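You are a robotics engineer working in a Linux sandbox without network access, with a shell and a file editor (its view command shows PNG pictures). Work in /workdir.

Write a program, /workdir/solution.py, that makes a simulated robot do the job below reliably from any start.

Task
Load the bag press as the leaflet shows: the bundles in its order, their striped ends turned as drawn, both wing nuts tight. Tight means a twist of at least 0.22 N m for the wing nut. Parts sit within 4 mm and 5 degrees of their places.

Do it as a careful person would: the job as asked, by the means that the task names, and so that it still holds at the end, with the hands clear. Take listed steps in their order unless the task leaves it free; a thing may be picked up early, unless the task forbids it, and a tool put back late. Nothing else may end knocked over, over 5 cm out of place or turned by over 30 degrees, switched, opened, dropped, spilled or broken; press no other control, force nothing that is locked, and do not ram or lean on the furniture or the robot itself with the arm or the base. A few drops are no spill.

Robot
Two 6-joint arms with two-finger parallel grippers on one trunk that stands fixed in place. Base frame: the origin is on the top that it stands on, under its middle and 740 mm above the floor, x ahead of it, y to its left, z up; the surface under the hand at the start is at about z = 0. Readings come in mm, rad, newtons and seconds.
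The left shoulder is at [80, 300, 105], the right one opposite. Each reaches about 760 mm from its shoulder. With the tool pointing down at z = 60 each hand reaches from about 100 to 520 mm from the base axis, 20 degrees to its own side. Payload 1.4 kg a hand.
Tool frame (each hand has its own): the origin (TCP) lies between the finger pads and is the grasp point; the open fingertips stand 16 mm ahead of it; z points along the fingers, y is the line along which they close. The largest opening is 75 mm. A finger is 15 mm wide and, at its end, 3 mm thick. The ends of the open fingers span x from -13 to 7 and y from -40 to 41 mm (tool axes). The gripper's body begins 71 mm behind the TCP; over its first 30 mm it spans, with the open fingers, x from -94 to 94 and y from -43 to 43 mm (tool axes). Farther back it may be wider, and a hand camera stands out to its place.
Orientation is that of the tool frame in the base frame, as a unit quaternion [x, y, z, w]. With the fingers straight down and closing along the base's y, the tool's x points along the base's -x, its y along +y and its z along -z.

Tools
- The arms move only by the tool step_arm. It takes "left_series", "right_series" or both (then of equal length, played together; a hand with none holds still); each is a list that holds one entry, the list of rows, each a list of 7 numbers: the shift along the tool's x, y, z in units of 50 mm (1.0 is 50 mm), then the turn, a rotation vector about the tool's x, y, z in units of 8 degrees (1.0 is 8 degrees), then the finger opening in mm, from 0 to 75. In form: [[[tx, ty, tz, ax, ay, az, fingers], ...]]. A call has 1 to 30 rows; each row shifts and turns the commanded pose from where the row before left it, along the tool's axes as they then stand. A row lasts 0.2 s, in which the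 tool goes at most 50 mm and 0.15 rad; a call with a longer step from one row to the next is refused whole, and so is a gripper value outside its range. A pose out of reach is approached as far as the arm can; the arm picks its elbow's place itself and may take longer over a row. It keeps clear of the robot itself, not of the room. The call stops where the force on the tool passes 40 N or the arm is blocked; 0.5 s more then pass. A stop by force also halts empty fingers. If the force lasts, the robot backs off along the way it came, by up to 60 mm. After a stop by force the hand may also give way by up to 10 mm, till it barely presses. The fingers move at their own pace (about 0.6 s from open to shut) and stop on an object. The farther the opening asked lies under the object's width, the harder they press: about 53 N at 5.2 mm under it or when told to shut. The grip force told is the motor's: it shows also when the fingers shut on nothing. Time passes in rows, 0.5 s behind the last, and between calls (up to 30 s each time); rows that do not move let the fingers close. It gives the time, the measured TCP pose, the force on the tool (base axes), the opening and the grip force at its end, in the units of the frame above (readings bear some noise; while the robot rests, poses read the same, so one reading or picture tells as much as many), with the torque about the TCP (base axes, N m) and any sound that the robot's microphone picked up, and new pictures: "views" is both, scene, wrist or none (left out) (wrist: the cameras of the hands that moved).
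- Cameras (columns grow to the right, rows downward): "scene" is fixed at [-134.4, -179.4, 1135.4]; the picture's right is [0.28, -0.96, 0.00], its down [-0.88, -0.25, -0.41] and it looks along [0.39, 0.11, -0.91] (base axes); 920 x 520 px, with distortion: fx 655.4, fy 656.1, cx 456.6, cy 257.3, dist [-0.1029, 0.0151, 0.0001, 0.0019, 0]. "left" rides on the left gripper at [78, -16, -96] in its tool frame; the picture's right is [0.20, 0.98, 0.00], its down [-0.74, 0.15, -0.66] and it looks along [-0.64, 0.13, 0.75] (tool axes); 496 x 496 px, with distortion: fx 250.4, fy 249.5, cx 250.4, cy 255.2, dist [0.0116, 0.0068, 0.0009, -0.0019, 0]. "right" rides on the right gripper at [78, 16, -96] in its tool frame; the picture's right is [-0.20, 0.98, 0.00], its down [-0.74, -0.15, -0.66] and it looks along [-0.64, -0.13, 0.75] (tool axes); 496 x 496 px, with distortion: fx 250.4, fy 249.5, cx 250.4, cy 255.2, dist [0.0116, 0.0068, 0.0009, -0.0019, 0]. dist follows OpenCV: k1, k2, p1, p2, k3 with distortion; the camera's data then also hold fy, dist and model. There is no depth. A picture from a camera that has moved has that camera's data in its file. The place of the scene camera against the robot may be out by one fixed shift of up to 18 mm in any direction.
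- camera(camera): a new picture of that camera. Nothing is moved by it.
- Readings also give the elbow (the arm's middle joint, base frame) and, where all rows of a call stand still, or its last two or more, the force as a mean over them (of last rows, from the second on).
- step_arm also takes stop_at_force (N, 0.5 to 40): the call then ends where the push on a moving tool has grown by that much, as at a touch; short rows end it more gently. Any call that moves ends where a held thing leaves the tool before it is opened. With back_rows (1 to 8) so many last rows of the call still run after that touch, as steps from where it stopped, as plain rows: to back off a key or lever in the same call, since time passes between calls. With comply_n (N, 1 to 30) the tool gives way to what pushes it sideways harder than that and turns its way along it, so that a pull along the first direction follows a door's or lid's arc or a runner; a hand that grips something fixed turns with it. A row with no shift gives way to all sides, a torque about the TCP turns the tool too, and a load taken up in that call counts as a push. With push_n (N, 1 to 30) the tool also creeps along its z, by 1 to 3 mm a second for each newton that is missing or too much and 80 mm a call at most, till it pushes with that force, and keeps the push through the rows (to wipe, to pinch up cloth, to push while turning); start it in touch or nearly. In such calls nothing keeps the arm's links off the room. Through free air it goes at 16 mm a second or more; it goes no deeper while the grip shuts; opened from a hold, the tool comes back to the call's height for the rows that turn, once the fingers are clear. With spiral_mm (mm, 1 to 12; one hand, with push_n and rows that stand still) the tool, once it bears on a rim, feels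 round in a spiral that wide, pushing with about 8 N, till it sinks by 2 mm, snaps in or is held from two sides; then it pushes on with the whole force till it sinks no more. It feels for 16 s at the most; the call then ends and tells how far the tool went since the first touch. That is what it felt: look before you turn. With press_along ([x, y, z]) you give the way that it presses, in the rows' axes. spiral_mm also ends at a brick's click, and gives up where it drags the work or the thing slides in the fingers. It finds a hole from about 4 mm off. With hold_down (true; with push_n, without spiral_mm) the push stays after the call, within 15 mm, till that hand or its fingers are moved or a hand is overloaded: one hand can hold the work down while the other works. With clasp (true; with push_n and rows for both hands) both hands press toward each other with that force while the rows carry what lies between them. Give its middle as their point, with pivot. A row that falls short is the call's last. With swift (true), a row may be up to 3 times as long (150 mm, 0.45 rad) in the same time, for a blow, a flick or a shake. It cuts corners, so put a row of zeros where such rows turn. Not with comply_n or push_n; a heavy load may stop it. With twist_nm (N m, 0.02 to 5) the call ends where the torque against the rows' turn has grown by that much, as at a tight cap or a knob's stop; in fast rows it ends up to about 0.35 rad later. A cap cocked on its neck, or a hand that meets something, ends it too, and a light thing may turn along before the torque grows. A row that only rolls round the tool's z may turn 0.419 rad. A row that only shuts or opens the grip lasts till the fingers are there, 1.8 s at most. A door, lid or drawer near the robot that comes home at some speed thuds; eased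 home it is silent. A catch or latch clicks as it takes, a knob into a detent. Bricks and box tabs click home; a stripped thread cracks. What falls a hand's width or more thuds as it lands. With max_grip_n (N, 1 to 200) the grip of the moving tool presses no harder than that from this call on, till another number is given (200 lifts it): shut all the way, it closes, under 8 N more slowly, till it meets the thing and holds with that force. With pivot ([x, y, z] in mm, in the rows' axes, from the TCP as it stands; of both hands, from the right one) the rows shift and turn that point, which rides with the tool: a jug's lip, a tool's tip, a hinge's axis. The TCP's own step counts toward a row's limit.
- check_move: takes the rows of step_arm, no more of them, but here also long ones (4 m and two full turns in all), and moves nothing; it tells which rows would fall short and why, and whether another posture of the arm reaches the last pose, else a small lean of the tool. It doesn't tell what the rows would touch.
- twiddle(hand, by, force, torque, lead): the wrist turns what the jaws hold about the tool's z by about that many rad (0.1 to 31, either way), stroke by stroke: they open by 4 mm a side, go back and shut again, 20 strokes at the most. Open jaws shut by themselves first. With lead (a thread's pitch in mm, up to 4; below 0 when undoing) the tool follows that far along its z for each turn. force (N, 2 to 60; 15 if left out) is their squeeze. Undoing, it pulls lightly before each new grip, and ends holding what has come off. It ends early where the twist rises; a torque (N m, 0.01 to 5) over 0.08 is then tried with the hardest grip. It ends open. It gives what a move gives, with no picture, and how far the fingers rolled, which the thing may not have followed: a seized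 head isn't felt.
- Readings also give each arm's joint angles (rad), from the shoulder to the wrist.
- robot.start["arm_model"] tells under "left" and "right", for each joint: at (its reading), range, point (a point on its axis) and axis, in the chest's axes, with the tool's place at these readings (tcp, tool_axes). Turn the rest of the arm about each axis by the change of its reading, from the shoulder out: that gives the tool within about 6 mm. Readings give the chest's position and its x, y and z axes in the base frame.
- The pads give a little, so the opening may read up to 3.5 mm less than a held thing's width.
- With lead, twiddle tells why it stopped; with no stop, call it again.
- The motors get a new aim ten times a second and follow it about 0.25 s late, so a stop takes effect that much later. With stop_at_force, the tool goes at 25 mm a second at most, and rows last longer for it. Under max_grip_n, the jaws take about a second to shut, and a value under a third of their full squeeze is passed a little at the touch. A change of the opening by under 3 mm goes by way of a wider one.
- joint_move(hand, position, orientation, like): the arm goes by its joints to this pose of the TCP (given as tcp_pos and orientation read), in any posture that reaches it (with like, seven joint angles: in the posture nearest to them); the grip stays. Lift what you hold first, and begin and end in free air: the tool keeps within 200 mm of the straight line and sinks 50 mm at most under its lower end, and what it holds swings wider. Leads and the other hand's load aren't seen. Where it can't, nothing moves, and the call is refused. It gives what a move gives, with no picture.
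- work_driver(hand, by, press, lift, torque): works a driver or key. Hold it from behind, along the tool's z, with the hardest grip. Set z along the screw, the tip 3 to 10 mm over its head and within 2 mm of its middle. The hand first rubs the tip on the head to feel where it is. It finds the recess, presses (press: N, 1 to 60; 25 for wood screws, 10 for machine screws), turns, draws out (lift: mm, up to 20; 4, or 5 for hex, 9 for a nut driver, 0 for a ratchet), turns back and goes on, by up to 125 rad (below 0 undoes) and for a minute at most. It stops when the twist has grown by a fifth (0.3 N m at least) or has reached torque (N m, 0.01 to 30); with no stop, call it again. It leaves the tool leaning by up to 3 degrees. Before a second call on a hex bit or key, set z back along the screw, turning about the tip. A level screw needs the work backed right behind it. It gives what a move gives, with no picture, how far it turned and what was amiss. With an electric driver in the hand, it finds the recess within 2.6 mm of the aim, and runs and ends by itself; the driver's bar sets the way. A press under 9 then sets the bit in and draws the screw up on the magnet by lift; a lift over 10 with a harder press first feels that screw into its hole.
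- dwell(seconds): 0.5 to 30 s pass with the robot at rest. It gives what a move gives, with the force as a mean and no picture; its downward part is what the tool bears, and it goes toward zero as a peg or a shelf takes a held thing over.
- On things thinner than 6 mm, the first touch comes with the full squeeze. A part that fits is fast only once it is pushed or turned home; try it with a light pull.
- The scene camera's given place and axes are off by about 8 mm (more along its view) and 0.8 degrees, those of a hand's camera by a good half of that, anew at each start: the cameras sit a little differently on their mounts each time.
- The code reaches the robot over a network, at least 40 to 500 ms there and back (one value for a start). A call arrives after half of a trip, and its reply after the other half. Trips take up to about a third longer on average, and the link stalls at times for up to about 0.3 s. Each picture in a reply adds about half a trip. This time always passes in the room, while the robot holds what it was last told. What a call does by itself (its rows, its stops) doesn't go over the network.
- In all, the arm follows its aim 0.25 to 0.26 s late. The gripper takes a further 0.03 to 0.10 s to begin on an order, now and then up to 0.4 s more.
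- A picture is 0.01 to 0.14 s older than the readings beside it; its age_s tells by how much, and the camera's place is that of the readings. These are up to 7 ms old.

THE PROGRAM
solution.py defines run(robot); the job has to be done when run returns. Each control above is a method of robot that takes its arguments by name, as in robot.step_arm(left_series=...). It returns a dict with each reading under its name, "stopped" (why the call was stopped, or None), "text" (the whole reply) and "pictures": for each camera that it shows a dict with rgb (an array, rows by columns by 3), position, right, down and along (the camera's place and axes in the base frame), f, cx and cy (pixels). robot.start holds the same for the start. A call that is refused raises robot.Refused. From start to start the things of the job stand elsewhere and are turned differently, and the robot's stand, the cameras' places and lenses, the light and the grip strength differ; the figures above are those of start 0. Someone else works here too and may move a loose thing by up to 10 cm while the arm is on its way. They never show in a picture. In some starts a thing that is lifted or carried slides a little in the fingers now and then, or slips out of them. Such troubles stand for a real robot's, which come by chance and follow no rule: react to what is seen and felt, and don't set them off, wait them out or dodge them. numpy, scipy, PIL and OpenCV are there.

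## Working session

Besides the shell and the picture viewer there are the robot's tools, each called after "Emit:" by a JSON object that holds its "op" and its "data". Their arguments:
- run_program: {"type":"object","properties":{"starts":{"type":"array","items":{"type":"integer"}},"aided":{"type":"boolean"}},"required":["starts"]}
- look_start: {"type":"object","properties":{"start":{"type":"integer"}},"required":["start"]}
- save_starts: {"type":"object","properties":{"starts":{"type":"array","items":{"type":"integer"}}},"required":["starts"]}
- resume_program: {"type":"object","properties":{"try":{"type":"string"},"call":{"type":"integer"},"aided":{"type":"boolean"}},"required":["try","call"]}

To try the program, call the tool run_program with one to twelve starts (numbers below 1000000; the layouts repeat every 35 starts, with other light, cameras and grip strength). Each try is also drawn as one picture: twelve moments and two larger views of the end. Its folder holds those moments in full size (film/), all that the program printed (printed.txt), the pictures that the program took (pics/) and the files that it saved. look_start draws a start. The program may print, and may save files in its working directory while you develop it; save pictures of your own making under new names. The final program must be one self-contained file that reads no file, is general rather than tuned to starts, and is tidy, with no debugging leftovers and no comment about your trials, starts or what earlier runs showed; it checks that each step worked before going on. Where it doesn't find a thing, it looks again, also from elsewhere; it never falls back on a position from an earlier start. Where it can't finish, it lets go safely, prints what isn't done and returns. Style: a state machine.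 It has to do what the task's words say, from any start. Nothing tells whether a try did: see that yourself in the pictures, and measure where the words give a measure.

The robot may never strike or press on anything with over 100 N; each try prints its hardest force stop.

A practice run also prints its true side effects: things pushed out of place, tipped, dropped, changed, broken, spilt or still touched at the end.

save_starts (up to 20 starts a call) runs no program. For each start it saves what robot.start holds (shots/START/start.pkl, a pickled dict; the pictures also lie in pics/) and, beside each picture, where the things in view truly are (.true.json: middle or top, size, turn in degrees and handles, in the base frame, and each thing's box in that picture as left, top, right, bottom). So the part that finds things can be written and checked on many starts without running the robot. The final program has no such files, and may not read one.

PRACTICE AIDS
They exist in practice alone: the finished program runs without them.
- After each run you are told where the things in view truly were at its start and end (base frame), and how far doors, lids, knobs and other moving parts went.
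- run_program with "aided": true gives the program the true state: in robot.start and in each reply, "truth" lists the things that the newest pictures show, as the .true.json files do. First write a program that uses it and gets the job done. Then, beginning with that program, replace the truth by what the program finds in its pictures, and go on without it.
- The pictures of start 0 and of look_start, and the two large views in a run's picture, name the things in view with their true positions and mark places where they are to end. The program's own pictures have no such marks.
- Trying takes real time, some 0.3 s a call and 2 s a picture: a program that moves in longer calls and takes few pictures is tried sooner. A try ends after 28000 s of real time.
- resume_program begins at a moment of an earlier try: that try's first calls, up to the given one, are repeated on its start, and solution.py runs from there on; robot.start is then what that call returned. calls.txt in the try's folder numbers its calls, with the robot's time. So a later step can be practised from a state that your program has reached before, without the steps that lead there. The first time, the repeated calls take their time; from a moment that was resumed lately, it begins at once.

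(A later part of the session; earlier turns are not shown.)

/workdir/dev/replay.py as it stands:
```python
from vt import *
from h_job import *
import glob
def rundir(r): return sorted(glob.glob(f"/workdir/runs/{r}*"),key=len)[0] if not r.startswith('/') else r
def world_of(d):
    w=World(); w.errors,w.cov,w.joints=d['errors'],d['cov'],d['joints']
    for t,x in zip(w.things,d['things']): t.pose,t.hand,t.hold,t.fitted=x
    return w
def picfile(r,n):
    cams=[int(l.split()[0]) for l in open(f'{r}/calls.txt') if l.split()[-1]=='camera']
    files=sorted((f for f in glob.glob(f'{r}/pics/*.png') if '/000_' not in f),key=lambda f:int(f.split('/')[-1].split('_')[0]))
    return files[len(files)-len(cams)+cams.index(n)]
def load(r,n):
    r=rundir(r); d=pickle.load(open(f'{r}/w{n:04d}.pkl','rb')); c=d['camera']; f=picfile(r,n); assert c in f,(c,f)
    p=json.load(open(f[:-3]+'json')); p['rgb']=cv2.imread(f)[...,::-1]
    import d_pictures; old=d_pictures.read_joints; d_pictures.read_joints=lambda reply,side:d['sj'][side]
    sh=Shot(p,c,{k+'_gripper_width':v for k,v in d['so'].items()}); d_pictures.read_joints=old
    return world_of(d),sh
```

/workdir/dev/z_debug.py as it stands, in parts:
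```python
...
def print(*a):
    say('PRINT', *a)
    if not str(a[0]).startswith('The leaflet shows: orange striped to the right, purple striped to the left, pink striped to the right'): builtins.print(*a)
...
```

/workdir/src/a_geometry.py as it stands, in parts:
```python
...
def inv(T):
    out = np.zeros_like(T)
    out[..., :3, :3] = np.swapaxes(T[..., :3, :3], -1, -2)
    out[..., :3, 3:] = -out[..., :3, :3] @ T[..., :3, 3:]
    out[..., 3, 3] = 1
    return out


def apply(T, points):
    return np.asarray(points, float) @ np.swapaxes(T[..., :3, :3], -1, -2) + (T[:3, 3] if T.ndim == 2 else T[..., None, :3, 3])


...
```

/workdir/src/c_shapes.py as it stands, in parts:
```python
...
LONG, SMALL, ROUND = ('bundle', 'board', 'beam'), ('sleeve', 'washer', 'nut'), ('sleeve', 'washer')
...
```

```bash
cd /workdir/dev && cat > x15.py <<'P'
from replay import *
import re
for d in sorted(glob.glob('/workdir/runs/03[789]_*')):
    L=open(d+'/out.txt').read().split('\n'); st=None; seq=[]
    for i,l in enumerate(L):
        m=re.match(r'([A-Z_]+) (\d+) t \S+ cpu \d+ ?(\w+)?',l)
        if m:
            if st=='THREAD' and who in('board','beam') and len(seq)>5: print(d[-11:],who,' '.join(seq[:14]))
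            st=m[1]; who=m[3]; seq=[]
        m=re.match(r'     \. (\d+) \w 5 ',l)
        if m and st=='THREAD' and who in('board','beam'):
            try: D=pickle.load(open(f'{d}/w{int(m[1])+2:04d}.pkl','rb'))
            except Exception: continue
            P=D['things'][0][0]; T=next(t[0] for t in D['things'] if t[1]); h=apply(inv(P)@T,[(115,0,0),(-115,0,0)]); h=h[np.argsort(h[:,0])]
            seq.append('(%.1f %.1f|%.1f z%.0f,%.0f)'%(h[:,0].mean(),h[0,1],h[1,1],h[0,2],h[1,2]))
P
OMP_NUM_THREADS=1 python x15.py
```

```text
037_start11 board (-1.2 0.3|0.9 z171,170) (0.2 0.8|-0.3 z161,160) (0.6 -0.5|-0.9 z135,134) (-0.2 1.1|1.1 z135,134) (-1.0 0.6|0.5 z135,134) (-0.1 0.1|0.0 z130,130) (0.1 0.5|0.2 z121,122)
/037_start3 board (-3.5 1.0|-3.9 z175,177) (-0.8 1.6|1.8 z176,174) (-3.8 1.8|2.3 z176,175) (-2.2 -0.3|-0.3 z176,174) (0.5 -1.7|-2.7 z169,172) (0.5 -1.4|-2.2 z161,164) (-0.3 -2.2|-1.4 z132,132) (-0.5 -2.5|-1.6 z120,121)
/037_start7 board (0.8 -0.2|-0.5 z170,175) (2.8 2.2|2.4 z168,176) (2.1 1.2|0.8 z169,176) (-2.2 -0.4|-0.8 z171,172) (-0.8 -0.5|-0.6 z158,176) (13.1 -2.0|-1.5 z168,180) (8.3 -1.8|-1.1 z169,178) (4.7 0.5|0.3 z172,176) (1.3 3.1|3.3 z175,176) (-1.6 5.2|3.3 z175,175) (-2.7 2.9|0.5 z175,176) (-2.7 2.8|-0.8 z175,175) (-1.1 1.2|-2.5 z175,175) (0.7 -1.0|-3.5 z175,175)
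/037_start7 board (0.5 -0.0|-0.6 z175,175) (-0.3 2.1|2.1 z176,175) (1.9 1.3|1.2 z175,175) (-1.6 -0.8|-0.8 z171,171) (-1.3 -0.5|-0.6 z161,162) (-1.0 -1.5|-1.5 z130,130) (-1.2 -1.6|-1.4 z121,122)
038_start10 board (-1.6 2.0|0.8 z176,173) (0.9 1.2|2.2 z170,175) (-1.7 2.0|1.4 z176,174) (-0.9 -0.5|0.0 z168,169) (-1.0 -0.3|-0.0 z162,162) (-1.8 -0.3|-0.8 z136,135) (-1.2 0.4|0.4 z129,131) (-1.3 0.6|0.9 z120,122)
038_start10 beam (0.1 0.9|0.3 z170,169) (-0.2 0.7|0.1 z162,161) (-1.8 1.0|0.4 z136,133) (1.3 1.1|1.4 z125,136) (-1.7 0.1|0.1 z130,130) (-1.8 0.5|0.1 z122,123)
038_start21 board (-0.6 -0.4|0.6 z167,168) (-0.2 -0.5|0.3 z162,163) (-2.4 1.0|0.6 z135,131) (-0.1 0.4|1.3 z136,135) (-3.4 0.9|0.9 z136,134) (-0.8 -0.5|0.3 z128,130) (-0.7 -0.4|0.3 z121,124)
/038_start3 board (0.6 -0.8|0.2 z171,171) (0.7 -0.6|0.7 z161,162) (-0.7 0.3|-3.7 z134,134) (-0.6 0.2|0.3 z136,135) (-1.6 0.7|0.5 z136,135) (-1.6 0.0|-0.2 z136,135) (0.7 -1.1|-1.2 z128,129) (0.4 -0.8|-1.1 z121,122)
/038_start3 beam (0.2 0.5|0.4 z169,170) (0.3 -0.3|0.1 z163,164) (-0.6 0.7|-0.1 z137,135) (0.8 0.6|1.1 z121,135) (-1.2 1.1|1.1 z136,135) (-0.8 -0.8|-1.2 z128,129) (-1.5 -1.6|-1.0 z120,121)
038_start33 beam (0.6 -0.3|-0.5 z169,170) (0.4 -0.6|-0.6 z162,162) (0.5 0.3|-0.0 z135,135) (-0.2 1.2|1.4 z135,135) (-0.1 0.2|0.1 z128,129) (-0.9 0.3|0.5 z122,123)
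038_start37 board (-0.0 -0.5|-0.6 z169,170) (0.5 -0.7|-0.8 z162,162) (0.8 0.4|0.1 z136,135) (1.2 0.9|1.0 z128,136) (-1.4 1.0|1.1 z135,135) (-0.5 -1.5|-1.3 z128,130) (-0.3 -1.0|-1.1 z120,123)
039_start26 board (0.8 0.4|0.0 z169,169) (0.5 0.5|0.0 z162,163) (0.1 0.3|0.0 z135,135) (-0.4 1.2|1.5 z136,135) (-1.1 0.7|-0.8 z136,127) (-1.3 -0.1|-0.2 z136,134) (0.3 -1.2|-1.2 z130,131) (-0.2 -1.2|-1.2 z121,122)
039_start27 board (-0.8 -0.2|-0.2 z169,170) (-1.4 0.4|0.3 z161,162) (-0.9 -1.0|0.1 z135,134) (0.1 0.6|0.6 z129,136) (-1.1 0.9|0.2 z130,130) (-1.0 0.3|-0.1 z121,121)
039_start27 board (0.6 0.5|0.4 z169,170) (0.3 0.6|0.4 z162,163) (0.2 0.1|-0.2 z136,135) (-1.1 0.1|1.3 z128,136) (-0.5 -0.2|-0.0 z130,130) (-1.0 1.0|0.7 z123,123)
039_start30 board (-0.0 0.1|0.1 z169,170) (0.5 0.1|-0.1 z162,162) (-0.2 1.0|0.5 z136,135) (1.2 0.5|0.8 z129,135) (-1.5 1.3|1.6 z130,136) (-0.9 -0.9|-0.8 z128,128) (-0.7 -0.1|0.2 z121,122)
039_start31 board (-0.4 -0.4|-0.3 z170,170) (0.9 0.7|-0.1 z164,163) (-0.9 -0.1|0.7 z127,135) (1.5 1.6|1.2 z130,136) (-0.1 0.9|0.5 z129,129) (-0.3 0.9|0.2 z123,123)
039_start34 board (0.5 -0.1|-0.2 z170,170) (0.8 0.3|-5.4 z158,176) (0.0 2.0|1.7 z176,175) (-1.4 0.5|0.7 z168,169) (-1.1 0.8|0.6 z161,162) (-2.8 0.0|0.4 z135,135) (-1.1 1.1|1.4 z130,136) (-2.9 0.5|0.7 z135,135) (-2.8 0.2|0.8 z135,135) (-2.0 -1.8|-1.0 z135,135) (-1.5 -1.0|0.5 z136,135) (-0.2 1.7|1.6 z137,135) (-1.5 1.6|1.7 z136,135) (-2.8 0.6|1.1 z136,134)
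039_start34 board (4.3 0.1|-4.3 z164,177) (1.1 2.0|2.0 z168,176) (-3.5 0.1|1.2 z175,176) (-0.8 -0.2|-0.9 z168,170) (-1.5 -0.4|-1.0 z162,163) (-2.4 -1.4|-1.9 z135,135) (-2.3 -0.9|0.5 z135,136) (-2.4 -1.3|-0.7 z136,135) (-2.5 -1.4|-1.8 z135,135) (-1.9 -1.8|-1.9 z135,135) (-0.2 0.7|-0.3 z136,136) (0.0 -0.5|0.0 z129,129) (-0.6 -1.0|-0.1 z123,123)
```

```bash
cd /workdir/dev && cat > x15.py <<'P'
from replay import *
import re,collections
R=collections.defaultdict(list)
for d in sorted(glob.glob('/workdir/runs/03[5789]_*')):
    L=open(d+'/out.txt').read().split('\n'); st=None; prev=None
    for i,l in enumerate(L):
        m=re.match(r'([A-Z_]+) (\d+) t \S+ cpu \d+ ?(\w+)?',l)
        if m: st=m[1]; who=m[3]
        m=re.match(r'     \. (\d+) (\w) 5 at \[(.*?)\] lag \[(.*?)\]',l)
        if m and st=='THREAD':
            try: D=pickle.load(open(f'{d}/w{int(m[1])+1+(who in LONG):04d}.pkl','rb'))
            except Exception: continue
            P=D['things'][0][0]; T=next(t[0] for t in D['things'] if t[1]); h=apply(inv(P)@T,[(115*(who in LONG),0,0),(-115*(who in LONG),0,0)])
            z=float(m[3].split()[2])-float(m[4].split()[2]); c=h.mean(0)
            if who not in LONG: c[0]-=115*np.sign(c[0])
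            c[0]*=1 if m[2]=='l' else -1
            if abs(z-130)<3.9: R['long' if who in LONG else who,136].append((*c[:2],h[:,2].max()<133.8))
            if abs(z-170)<3.9: R['long' if who in LONG else who,176].append((*c[:2],h[:,2].max()<173.8))
for k in sorted(R):
    a=np.array(R[k]); ok=a[:,2]>0
    print(k,len(a),ok.sum(),'ok',a[ok,:2].mean(0),a[ok,:2].std(0),'fail',a[~ok,:2].mean(0) if (~ok).any() else '')
    if k[0]=='long':
        for j in (0,1): print('  ',['along','across'][j],[(b,int((s:=abs(a[:,j]-b)<.375).sum()),round(a[s,2].mean(),2)) for b in (-2.25,-1.5,-.75,0,.75,1.5) if (abs(a[:,j]-b)<.375).any()])
P
OMP_NUM_THREADS=1 python x15.py | sed 's/np.float64//g'
```

```text
('long', 136) 137 83 ok [ 0.07 -0.18] [0.65 0.57] fail [0.99 0.31]
   along [(-1.5, 7, (0.43)), (-0.75, 22, (0.82)), (0, 49, (0.76)), (0.75, 28, (0.71)), (1.5, 19, (0.26))]
   across [(-1.5, 13, (0.54)), (-0.75, 20, (0.8)), (0, 62, (0.77)), (0.75, 31, (0.35)), (1.5, 11, (0.09))]
('long', 176) 116 87 ok [ 0.06 -0.13] [0.64 0.57] fail [-1.89  0.77]
   along [(-2.25, 2, (0.0)), (-1.5, 5, (0.4)), (-0.75, 25, (0.88)), (0, 40, (0.95)), (0.75, 21, (0.9)), (1.5, 8, (0.62))]
   across [(-2.25, 2, (0.0)), (-1.5, 8, (0.5)), (-0.75, 24, (0.96)), (0, 44, (0.95)), (0.75, 23, (0.74)), (1.5, 8, (0.12))]
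('nut', 176) 91 48 ok [-0.24 -0.39] [0.47 0.51] fail [1.57 1.93]
('sleeve', 136) 73 64 ok [-0.02  0.02] [0.69 0.77] fail [0.03 0.58]
('sleeve', 176) 53 53 ok [-0.12 -0.08] [0.64 0.6 ] fail 
('washer', 176) 74 53 ok [-0.31 -0.31] [0.58 0.58] fail [-0.08  0.58]
```

```bash
cd /workdir && wc -l src/*.py && cat src/a_geometry.py src/b_kinematics.py src/c_shapes.py
```

```text
  113 src/a_geometry.py
  107 src/b_kinematics.py
  202 src/c_shapes.py
   82 src/d_pictures.py
  350 src/e_world.py
  286 src/f_planning.py
  126 src/g_arms.py
  611 src/h_job.py
 1877 total
import collections
import contextlib
import copy
import itertools

import cv2
import numpy as np
from scipy.sparse.csgraph import dijkstra
from scipy.spatial import ConvexHull
from scipy.spatial.transform import Rotation

# ------------------------------------------------------------------------------------------
# Geometry.  Lengths are in mm, angles in rad; a pose is a 4 x 4 matrix, or a stack of them.
# ------------------------------------------------------------------------------------------

DEG = np.pi / 180
UP = np.array([0., 0., 1.])


def shift(x=0., y=0., z=0.):
    x, y, z = np.broadcast_arrays(x, y, z)
    T = np.tile(np.eye(4), x.shape + (1, 1))
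    T[..., :3, 3] = np.stack([x, y, z], -1)
    return T


def spin(axis, angle):
    """The turn about the x (0), y (1) or z (2) axis."""
    i, j = (axis + 1) % 3, (axis + 2) % 3
    T = np.tile(np.eye(4), np.shape(angle) + (1, 1))
    T[..., i, i] = T[..., j, j] = np.cos(angle)
    T[..., j, i] = np.sin(angle)
    T[..., i, j] = -np.sin(angle)
    return T


def flat(x, y, yaw, z=0.):
    return shift(x, y, z) @ spin(2, yaw)


def pose(R, p):
    T = np.eye(4)
    T[:3, :3], T[:3, 3] = R, p
    return T


def twist(v):
    """The pose of a shift v[:3] and a rotation vector v[3:]."""
    return pose(cv2.Rodrigues(np.array(v[3:], float))[0], v[:3])


def untwist(T):
    return np.r_[T[:3, 3], Rotation.from_matrix(T[:3, :3]).as_rotvec()]


def inv(T):
    out = np.zeros_like(T)
    out[..., :3, :3] = np.swapaxes(T[..., :3, :3], -1, -2)
    out[..., :3, 3:] = -out[..., :3, :3] @ T[..., :3, 3:]
    out[..., 3, 3] = 1
    return out


def apply(T, points):
    return np.asarray(points, float) @ np.swapaxes(T[..., :3, :3], -1, -2) + (T[:3, 3] if T.ndim == 2 else T[..., None, :3, 3])


def norm(v):
    return np.linalg.norm(v, axis=-1)


def unit(v):
    return v / (norm(v)[..., None] + 1e-12)


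def wrap(angle, period=2 * np.pi):
    return (angle + period / 2) % period - period / 2


def yaw_of(T):
    return np.arctan2(T[1, 0], T[0, 0])


def lean_of(T):
    return np.arccos(np.clip(T[2, 2], -1, 1))


def gap(A, B):
    """The distance and the angle between two poses."""
    v = untwist(inv(A) @ B)
    return norm(v[:3]), norm(v[3:])


def between(A, B, step, turn=0.1):
    """Poses along the straight way from A to B, without A."""
    v = untwist(inv(A) @ B)
    n = int(max(norm(v[:3]) / step, norm(v[3:]) / turn)) + 1
    return np.array([A @ twist(v * k / n) for k in range(1, n + 1)])


def grid(*axes):
    return np.array(list(itertools.product(*axes)), float)


DOWN = spin(1, np.pi)


def aim(point, yaw, tilt=0., roll=0.):
    """The tool at point, facing yaw (away from its camera), its fingers tilted forward from straight down."""
    point = np.asarray(point, float)
    return flat(point[..., 0], point[..., 1], yaw, point[..., 2]) @ spin(1, -tilt) @ spin(0, roll) @ DOWN


from a_geometry import *
# ------------------------------------------------------------------------------------------
# The arms' kinematics, and a model of how the true hand and its camera differ from the readings.
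# Joints: base yaw, shoulder, elbow, wrist pitch, wrist side, roll.
# ------------------------------------------------------------------------------------------

SIDES = ('left', 'right')
FOOT = {'left': flat(60., 300., 0.), 'right': flat(60., -300., 0.)}
CAMERA = {'left': twist([78.2, -16.3, -96.4, -0.5991, -0.4886, 1.3024]),
          'right': twist([78.3, 16.0, -95.6, -0.5146, -0.6307, 1.6906])}
SHOULDER, UPPER_ARM, FOREARM, WRIST, HAND, CRANK, ELBOW_BEND = (20., 105.), 264., 252.2, 74., 166.3, 44., 0.24
JOINT_LOW = np.array([-2.58, -1.535, 0.45, -1.535, -1.535, -2.059])
JOINT_HIGH = np.array([2.58, 2.059, 3.054, 1.535, 1.535, 2.059])


def links(q):
    """The frames of shoulder, elbow, wrist, wrist side joint and tool, from the arm's foot."""
    q = np.moveaxis(q, -1, 0)
    shoulder = spin(2, q[0]) @ shift(SHOULDER[0], 0, SHOULDER[1]) @ spin(1, q[1])
    elbow = shoulder @ shift(z=UPPER_ARM) @ spin(1, q[2] - ELBOW_BEND)
    wrist = elbow @ shift(z=FOREARM) @ spin(1, q[3] + ELBOW_BEND)
    side = wrist @ shift(z=WRIST) @ spin(0, q[4])
    return shoulder, elbow, wrist, side, side @ spin(2, q[5]) @ shift(CRANK, 0, HAND)


def joints_for(T):
    """The joints that put the tool at T, from the arm's foot; NaN where T is out of reach."""
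    W = (T @ [-CRANK, 0, -HAND, 1])[..., :3]
    yaw = np.arctan2(W[..., 1], W[..., 0])
    L = spin(2, -yaw) @ T
    pitch = np.arctan2(L[..., 0, 2], L[..., 2, 2]) % (2 * np.pi)
    side = -np.arcsin(np.clip(L[..., 1, 2], -1, 1))
    M = spin(0, -side) @ spin(1, -pitch) @ L
    r = norm(W[..., :2]) - SHOULDER[0] - WRIST * np.sin(pitch)
    h = W[..., 2] - SHOULDER[1] - WRIST * np.cos(pitch)
    c = (r * r + h * h - UPPER_ARM ** 2 - FOREARM ** 2) / (2 * UPPER_ARM * FOREARM)
    elbow = np.arccos(np.where(abs(c) <= 1, c, np.nan))
    shoulder = np.arctan2(r, h) - np.arctan2(FOREARM * np.sin(elbow), UPPER_ARM + FOREARM * np.cos(elbow))
    elbow = elbow + ELBOW_BEND
    return np.stack([yaw, shoulder, elbow, pitch - shoulder - elbow, side, np.arctan2(M[..., 1, 0], M[..., 0, 0])], -1)


def slack(q):
    """How far the joints are from their nearest limit; negative beyond it or out of reach."""
    return np.nan_to_num(np.minimum(q - JOINT_LOW, JOINT_HIGH - q).min(-1), nan=-1.)


def sweep(change):
    """About how far a change of the joints moves the hand and what it holds."""
    return norm(change * [450, 450, 400, 280, 220, 150])


def weight_on_joints(q):
    """The arm's own weight as a torque on each joint, scaled to about one."""
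    upper, fore, hand = q[..., 1], q[..., 1] + q[..., 2] - ELBOW_BEND, q[..., 1:4].sum(-1)
    wrist = np.sin(hand) * np.cos(q[..., 4])
    elbow = 2.3 * np.sin(fore) + 0.9 * wrist
    return np.stack([0 * hand, (3 * np.sin(upper) + elbow) / 5, elbow / 3, wrist, -np.cos(hand) * np.sin(q[..., 4]), 0 * hand], -1)


class ArmModel:
    """Errors of one arm: its foot's place, its joints' zeros, their sag under weight, its camera's mount,
    and a small rest that holds only near the present posture."""
    SPREAD = np.r_[0, 2, 4, 0.01, 0.02, 0, [0.05] * 6, 0, [0.015] * 4, 0, [0.8] * 3, [0.006] * 3, [0.4] * 3, [0.0015] * 3]

    def __init__(self, side, errors):
        self.side, self.errors = side, errors
        self.foot = FOOT[side] @ twist(errors[:6])
        self.mount = twist(errors[18:24]) @ CAMERA[side]
        self.rest = twist(errors[24:])

    def bend(self, q):
        return self.errors[6:12] + self.errors[12:18] * weight_on_joints(q)

    def frames(self, q):
        *frames, tool = (self.foot @ T for T in links(q + self.bend(q)))
        return frames + [tool @ self.rest]

    def tool(self, q):
        return self.frames(q)[-1]

    def camera(self, q):
        return self.tool(q) @ self.mount

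    def joints(self, T):
        q = true = joints_for(inv(self.foot) @ T @ inv(self.rest))
        for _ in range(2):
            q = true - self.bend(q)
        return q

    def upward(self, q, height):
        """Postures that lift the tool from q by height: straight up while the arm can, then by leaning back at the shoulder."""
        tool, heights = self.tool(q), np.linspace(0, height, int(height / 8) + 2)
        postures = np.vstack([q, self.joints(shift(z=heights[1:]) @ tool)])
        last = np.argmin(np.r_[slack(postures[1:]) > 0.04, False])
        reach = norm(tool[:2, 3] - self.foot[:2, 3]) - SHOULDER[0]
        postures[last:] = postures[last] - np.outer(heights[last:] - heights[last], [0, 1 / max(reach, 150), 0, 0, 0, 0])
        return postures[1:]


def read_joints(reply, side):
    j, sign = reply[side + '_joint angles'], -1 if side == 'left' else 1
    q = np.array([sign * j[0], j[1], j[3], j[4], sign * (j[5] - np.pi / 2), sign * j[6]])
    fine = joints_for(inv(FOOT[side]) @ pose(links(q)[-1][:3, :3], reply[side + '_tcp_pos']))
    return fine if abs(fine - q).max() < 0.01 else q


from b_kinematics import *
# ------------------------------------------------------------------------------------------
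# Shapes, for finding things in pictures and for keeping clear of them.
# A part's frame lies in the middle of its underside, with x along its length.
# ------------------------------------------------------------------------------------------


class Solid:
    """A convex body: its face planes, and points along its edges with the two faces that meet there."""

    def __init__(self, corners, step=10., tones=0):
        hull = ConvexHull(corners)
        self.tones, self.corners, self.area = tones, hull.points[hull.vertices], hull.area
        self.planes = np.unique(hull.equations.round(5), axis=0)
        self.middle = (hull.min_bound + hull.max_bound) / 2
        self.radius = norm(self.corners - self.middle).max()
        rows = []
        for i, k in itertools.product(range(len(hull.simplices)), range(3)):
            j = hull.neighbors[i, k]
            a, b = hull.points[np.delete(hull.simplices[i], k)]
            one, other = hull.equations[[i, j], :3]
            if i < j and one @ other < 0.9999 and norm(b - a) > 0.5:
                n = max(round(norm(b - a) / step), 1)
                along = (b - a) / n * np.sign(np.cross(one, other) @ (b - a))
                rows += [[a + (b - a) * (m + 0.5) / n, along, one, other] for m in range(n)]
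        self.edge, self.along, self.face_a, self.face_b = np.swapaxes(rows, 0, 1)
        self.points = np.vstack([self.corners, self.edge])

    def distance(self, points):
        return (self.planes[:, :3] @ points.reshape(-1, 3).T + self.planes[:, 3:]).max(0).reshape(points.shape[:-1])

    def outline(self, eye):
        """Points and directions of the edges that bound the body as seen from eye."""
        a, b = (((eye - self.edge) * face).sum(1) > 0 for face in (self.face_a, self.face_b))
        return self.edge[a != b], (self.along * np.where(a, 1, -1)[:, None])[a != b]

    def hides(self, eye, points, margin=-0.3):
        """Which points lie behind or inside the body, grown by margin."""
        outside = self.planes[:, :3] @ eye + self.planes[:, 3] - margin
        rate = (points - eye) @ self.planes[:, :3].T
        at = -outside / np.where(abs(rate) < 1e-9, 1e-9, rate)
        return np.where(rate < 0, at, 0).max(1).clip(0) < np.where(rate >= 0, at, 1).min(1).clip(max=1)


def box(x, y, z, step=10., tones=0):
    return Solid(grid(x, y, z), step, tones)


def prism(outline, z, step=10., tones=0):
    return Solid([[*p, h] for p in outline for h in z], step, tones)


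def circle(radius, x=0., n=24):
    a = np.arange(n) * 2 * np.pi / n
    return np.c_[x + radius * np.cos(a), radius * np.sin(a)]


def pair(half):
    return -half, half


ROD_X, ROD_TOP, THREAD_END, ROD_RADIUS, PRESS_TOP = 115., 176., 136., 5., 30.
NUT_START, NUT_HOME, LEAD, STRIPE_X = 172., 163., 1.5, 71.
HEIGHT = {'bundle': 20., 'board': 9., 'beam': 18., 'sleeve': 30., 'washer': 8., 'nut': 26.}
WIDTH = {'bundle': 52., 'board': 54., 'beam': 54., 'sleeve': 22., 'washer': 34., 'nut': 21.}
LENGTH = {'bundle': 180., 'board': 270., 'beam': 280., 'sleeve': 22., 'washer': 34., 'nut': 54.}
LONG, SMALL, ROUND = ('bundle', 'board', 'beam'), ('sleeve', 'washer', 'nut'), ('sleeve', 'washer')

BULK = {kind: [box(pair(LENGTH[kind] / 2), pair(WIDTH[kind] / 2), (0, HEIGHT[kind]))] for kind in HEIGHT}
BULK.update({kind: [prism(circle(WIDTH[kind] / 2 + 0.5, n=8), (0, HEIGHT[kind]))] for kind in ROUND})
BULK['press'] = [box(pair(145), pair(45), (0, PRESS_TOP)), box(pair(165), pair(12), (0, 6))]
BULK['press'] += [prism(circle(ROD_RADIUS + 0.5, x, 6), (PRESS_TOP, ROD_TOP)) for x in pair(ROD_X)]
BULK['ream'] = [box(pair(150), pair(100), (0, 30), 20)]
BULK['leaflet'] = [Solid([[x, y, z] for y in pair(211) for x, z in ((-1, 0), (195, 0), (147, 267), (160, 267))], 20)]

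TRUNK = [(np.eye(4), solid) for solid in (
    prism(circle(52, n=12), (0, 50), 20), prism(circle(36, n=8), (50, 105), 20),
    Solid([[*p, z] for x, z in ((0, 105), (-100, 700)) for p in circle(22, x, 6)], 20))]
TRUNK += [(FOOT[side], solid) for side in SIDES
          for solid in (box(pair(46), pair(110), (-10, 32), 20), prism(circle(46, n=8), (0, 140), 20))]
LINK_BULK = [box(pair(36), pair(42), (-35, 300), 30), box((-75, 36), pair(38), (-35, 285), 30),
             box((-106, 36), pair(33), (-10, 106), 20)]


def hand_bulk(side):
    y = CAMERA[side][1, 3]
    lens = apply(pose(CAMERA[side][:3, :3], [85, y, -110]), grid(*[pair(12.5)] * 3))
    stalk = np.vstack([[x, u, z] + grid([0], pair(5), pair(5)) for x, u, z in ((-14, 0, -123), (80, y, -112))])
    return [box((-96, 7), pair(48), (-84, -58)), box((-100, -70), pair(15), (-108, -84)),
            prism(circle(33, -CRANK, 6), (-200, -84), 20), Solid(lens), Solid(stalk)]


def mirrored(corners):
    """A left finger's body and its mirror image, each with the way that it slides to open."""
    return [(sign, Solid(np.array(corners) * [1, sign, 1])) for sign in (1, -1)]


FINGER_EDGE = np.array([(7, 13.3, -25), (7, 7.4, -10.5), (7, 2.7, 16), (7, 0, 16), (-5.2, 0, 16), (-29, 0, -15)])
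HAND_BULK = {side: hand_bulk(side) for side in SIDES}
FINGER_BULK = mirrored([(7, 0, 16), (-6, 0, 16), (7, 3.5, 16), (-6, 3.5, 16), (7, 0, -42), (-95, 0, -42), (7, 22, -42), (-95, 14, -42)])
FINGER_BULK += mirrored([(x, y, z) for x, y in ((7, 0), (7, 35), (-95, 0), (-95, 27)) for z in (-66, -39)])


def body_of(side, frames, opening):
    """The poses and solids of an arm's links, hand and fingers."""
    tool = frames[-1]
    return (list(zip(frames, LINK_BULK)) + [(tool, solid) for solid in HAND_BULK[side]]
            + [(tool @ shift(y=sign * opening / 2), solid) for sign, solid in FINGER_BULK])


def separation(T, solid, U, other, limit):
    """The gaps between a solid at the poses T and another at U, where they are under limit."""
    M = inv(U) @ T
    gaps = np.full(len(M), float(limit))
    near = other.distance(apply(M, solid.middle[None])[:, 0]) < solid.radius + limit
    if near.any():
        near[near] = solid.distance(apply(inv(M[near]), other.middle[None])[:, 0]) < other.radius + limit
    if near.any():
        gaps[near] = np.minimum(other.distance(apply(M[near], solid.points)).min(1),
                                solid.distance(apply(inv(M[near]), other.points)).min(1)).clip(max=limit)
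    return gaps


TONES = {'table': [(-.18, -.13, 100), (-.2, -.14, 72)], 'grey': [(.02, -.02, 180), (0., -.01, 105)],
         'black': [(-.01, -.02, 65), (-.07, -.05, 50), (-.17, -.14, 36), (0., -.05, 25)], 'pine': [(.21, -.37, 145), (.2, -.44, 110)],
         'oak': [(.32, -.3, 90), (.22, -.3, 48), (.36, -.4, 70)], 'orange': [(.58, -.77, 115), (.48, -.62, 130)],
         'purple': [(.35, .6, 105), (.22, .36, 130)], 'pink': [(.44, .15, 145), (.3, .1, 165)],
         'brass': [(.15, -.6, 90), (.02, -.55, 55), (.12, -.9, 60), (.2, -.75, 130)]}
TONE = {name: 1 << k for k, name in enumerate([*TONES, 'darker', 'shiny', 'known'])}
COLOURS = ('orange', 'purple', 'pink')
WOOD, PLAIN = TONE['pine'] | TONE['oak'], TONE['grey'] | TONE['black']


def on_leaflet(places):
    """Points of the leaning sheet, from how far they lie to the right of its middle and up from its lower edge."""
    return np.asarray(places) @ [[0, -1, 0], [np.cos(60 * DEG), 0, np.sin(60 * DEG)]]


def looks(kind, colour):
    """The solids that make up a thing's picture.  Those without tones only hide what is behind them."""
    def hole(radius, x=0., z=HEIGHT.get(kind)):
        return prism(circle(radius, x, 16), (z - 0.02, z), tones=TONE['darker'])

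    if kind == 'bundle':
        flap = [(x, y) for x, half in ((-17.5, 26), (-74, 26), (-90, 10)) for y in pair(half)]
        return [box(pair(17.5), pair(26), (0, 20), 6, TONE[colour]), box((STRIPE_X - 6, STRIPE_X + 6), pair(25.5), (19.98, 20), 6, TONE[colour]),
                box((17.5, 90), pair(26), (0, 20), 6, PLAIN), prism(flap, (0, 20), 6, PLAIN)]
    if kind in ('board', 'beam'):
        return [Solid(BULK[kind][0].corners, 6, TONE['pine' if kind == 'board' else 'oak']), hole(6, ROD_X), hole(6, -ROD_X)]
    if kind == 'sleeve':
        return [prism(circle(11), (0, 30), 3, TONE['black'] | TONE['darker'])]
    if kind == 'washer':
        return [prism(circle(16.9), (7.98, 8), 3, PLAIN | TONE['shiny']), hole(5.5), prism(circle(16.9, n=12), (0, 8))]
    if kind == 'nut':
        wing = [(9, 2), (19.3, 5.5), (24, 10.8), (26.8, 15.5), (25.4, 22.8), (23, 25.3), (16.2, 25), (9, 11.8)]
        return [prism(circle(10.5), (0, 13.8), 3, TONE['brass']), hole(5.2, z=13.8)] + [
            Solid([(sign * x, y, z) for x, z in wing for y in pair(2.3)], 3, TONE['brass']) for sign in (1, -1)]
    if kind == 'press':
        base = [grid(pair(145 - bevel), pair(45 - bevel), [z]) for bevel, z in ((2, 0), (0, 2), (0, 27), (3, PRESS_TOP))]
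        return [Solid(np.vstack(base), 8, TONE['oak'])] + [
            Solid([[*p, z] for less, z in ((0, PRESS_TOP), (0, ROD_TOP - 1), (1, ROD_TOP)) for p in circle(ROD_RADIUS - less, x)], 6, PLAIN)
            for x in pair(ROD_X)]
    if kind == 'leaflet':
        base = [(-197, 216), (-185, 229), (-109, 216), (-109, 208), (-118, 196), (-197, 210)]
        layers = (base, 0.1, WOOD), (grid((112, 192), (35, 60)), 0.1, WOOD), (grid(pair(211), (0, 303)), 2, TONE['grey'])
        return [Solid(np.vstack([on_leaflet(outline) + [x, 0, 0] for x in (0, depth)]), 12, tones) for outline, depth, tones in layers]
    return [box(x, pair(100), (0, 30), 15, tones) for x, tones in ((pair(20), WOOD), ((20, 150), PLAIN), ((-150, -20), PLAIN))]


class Thing:
    """Something on the table.  Its pose is None while it is not known where it is; its last place on the table is still avoided."""

    def __init__(self, kind, colour=None):
        self.kind, self.colour, self.looks = kind, colour, looks(kind, colour)
        self.pose = self.last_pose = self.hand = self.hold = None
        self.fitted, self.round, self.long, self.small = kind == 'press', kind in ROUND, kind in LONG, kind in SMALL
        self.edge_noise, self.sureness = 3. if kind in ('leaflet', 'ream') else 0.6, 0

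    def __str__(self):
        return f'{self.colour} {self.kind}' if self.colour else self.kind

    def lose(self):
        if self.pose is not None:
            self.last_pose = None if self.pose[2, 3] > 10 else self.pose
        self.pose = self.hand = None

    def outline(self, eye):
        """Points, directions and tones of the edges that show from eye."""
        pieces = []
        for solid in (solid for solid in self.looks if solid.tones):
            points, along = solid.outline(eye)
            shown = np.ones(len(points), bool)
            for twin in (twin for twin in self.looks if twin is not solid and twin.tones == solid.tones):
                shown &= ~twin.hides(eye, 2 * points - eye)
            pieces.append((points[shown], along[shown], np.full(shown.sum(), solid.tones)))
        return [np.concatenate(column) for column in zip(*pieces)]

    def bulk(self):
        place = self.last_pose if self.pose is None else self.pose
        return [] if place is None else [(place, solid) for solid in BULK[self.kind]]
```

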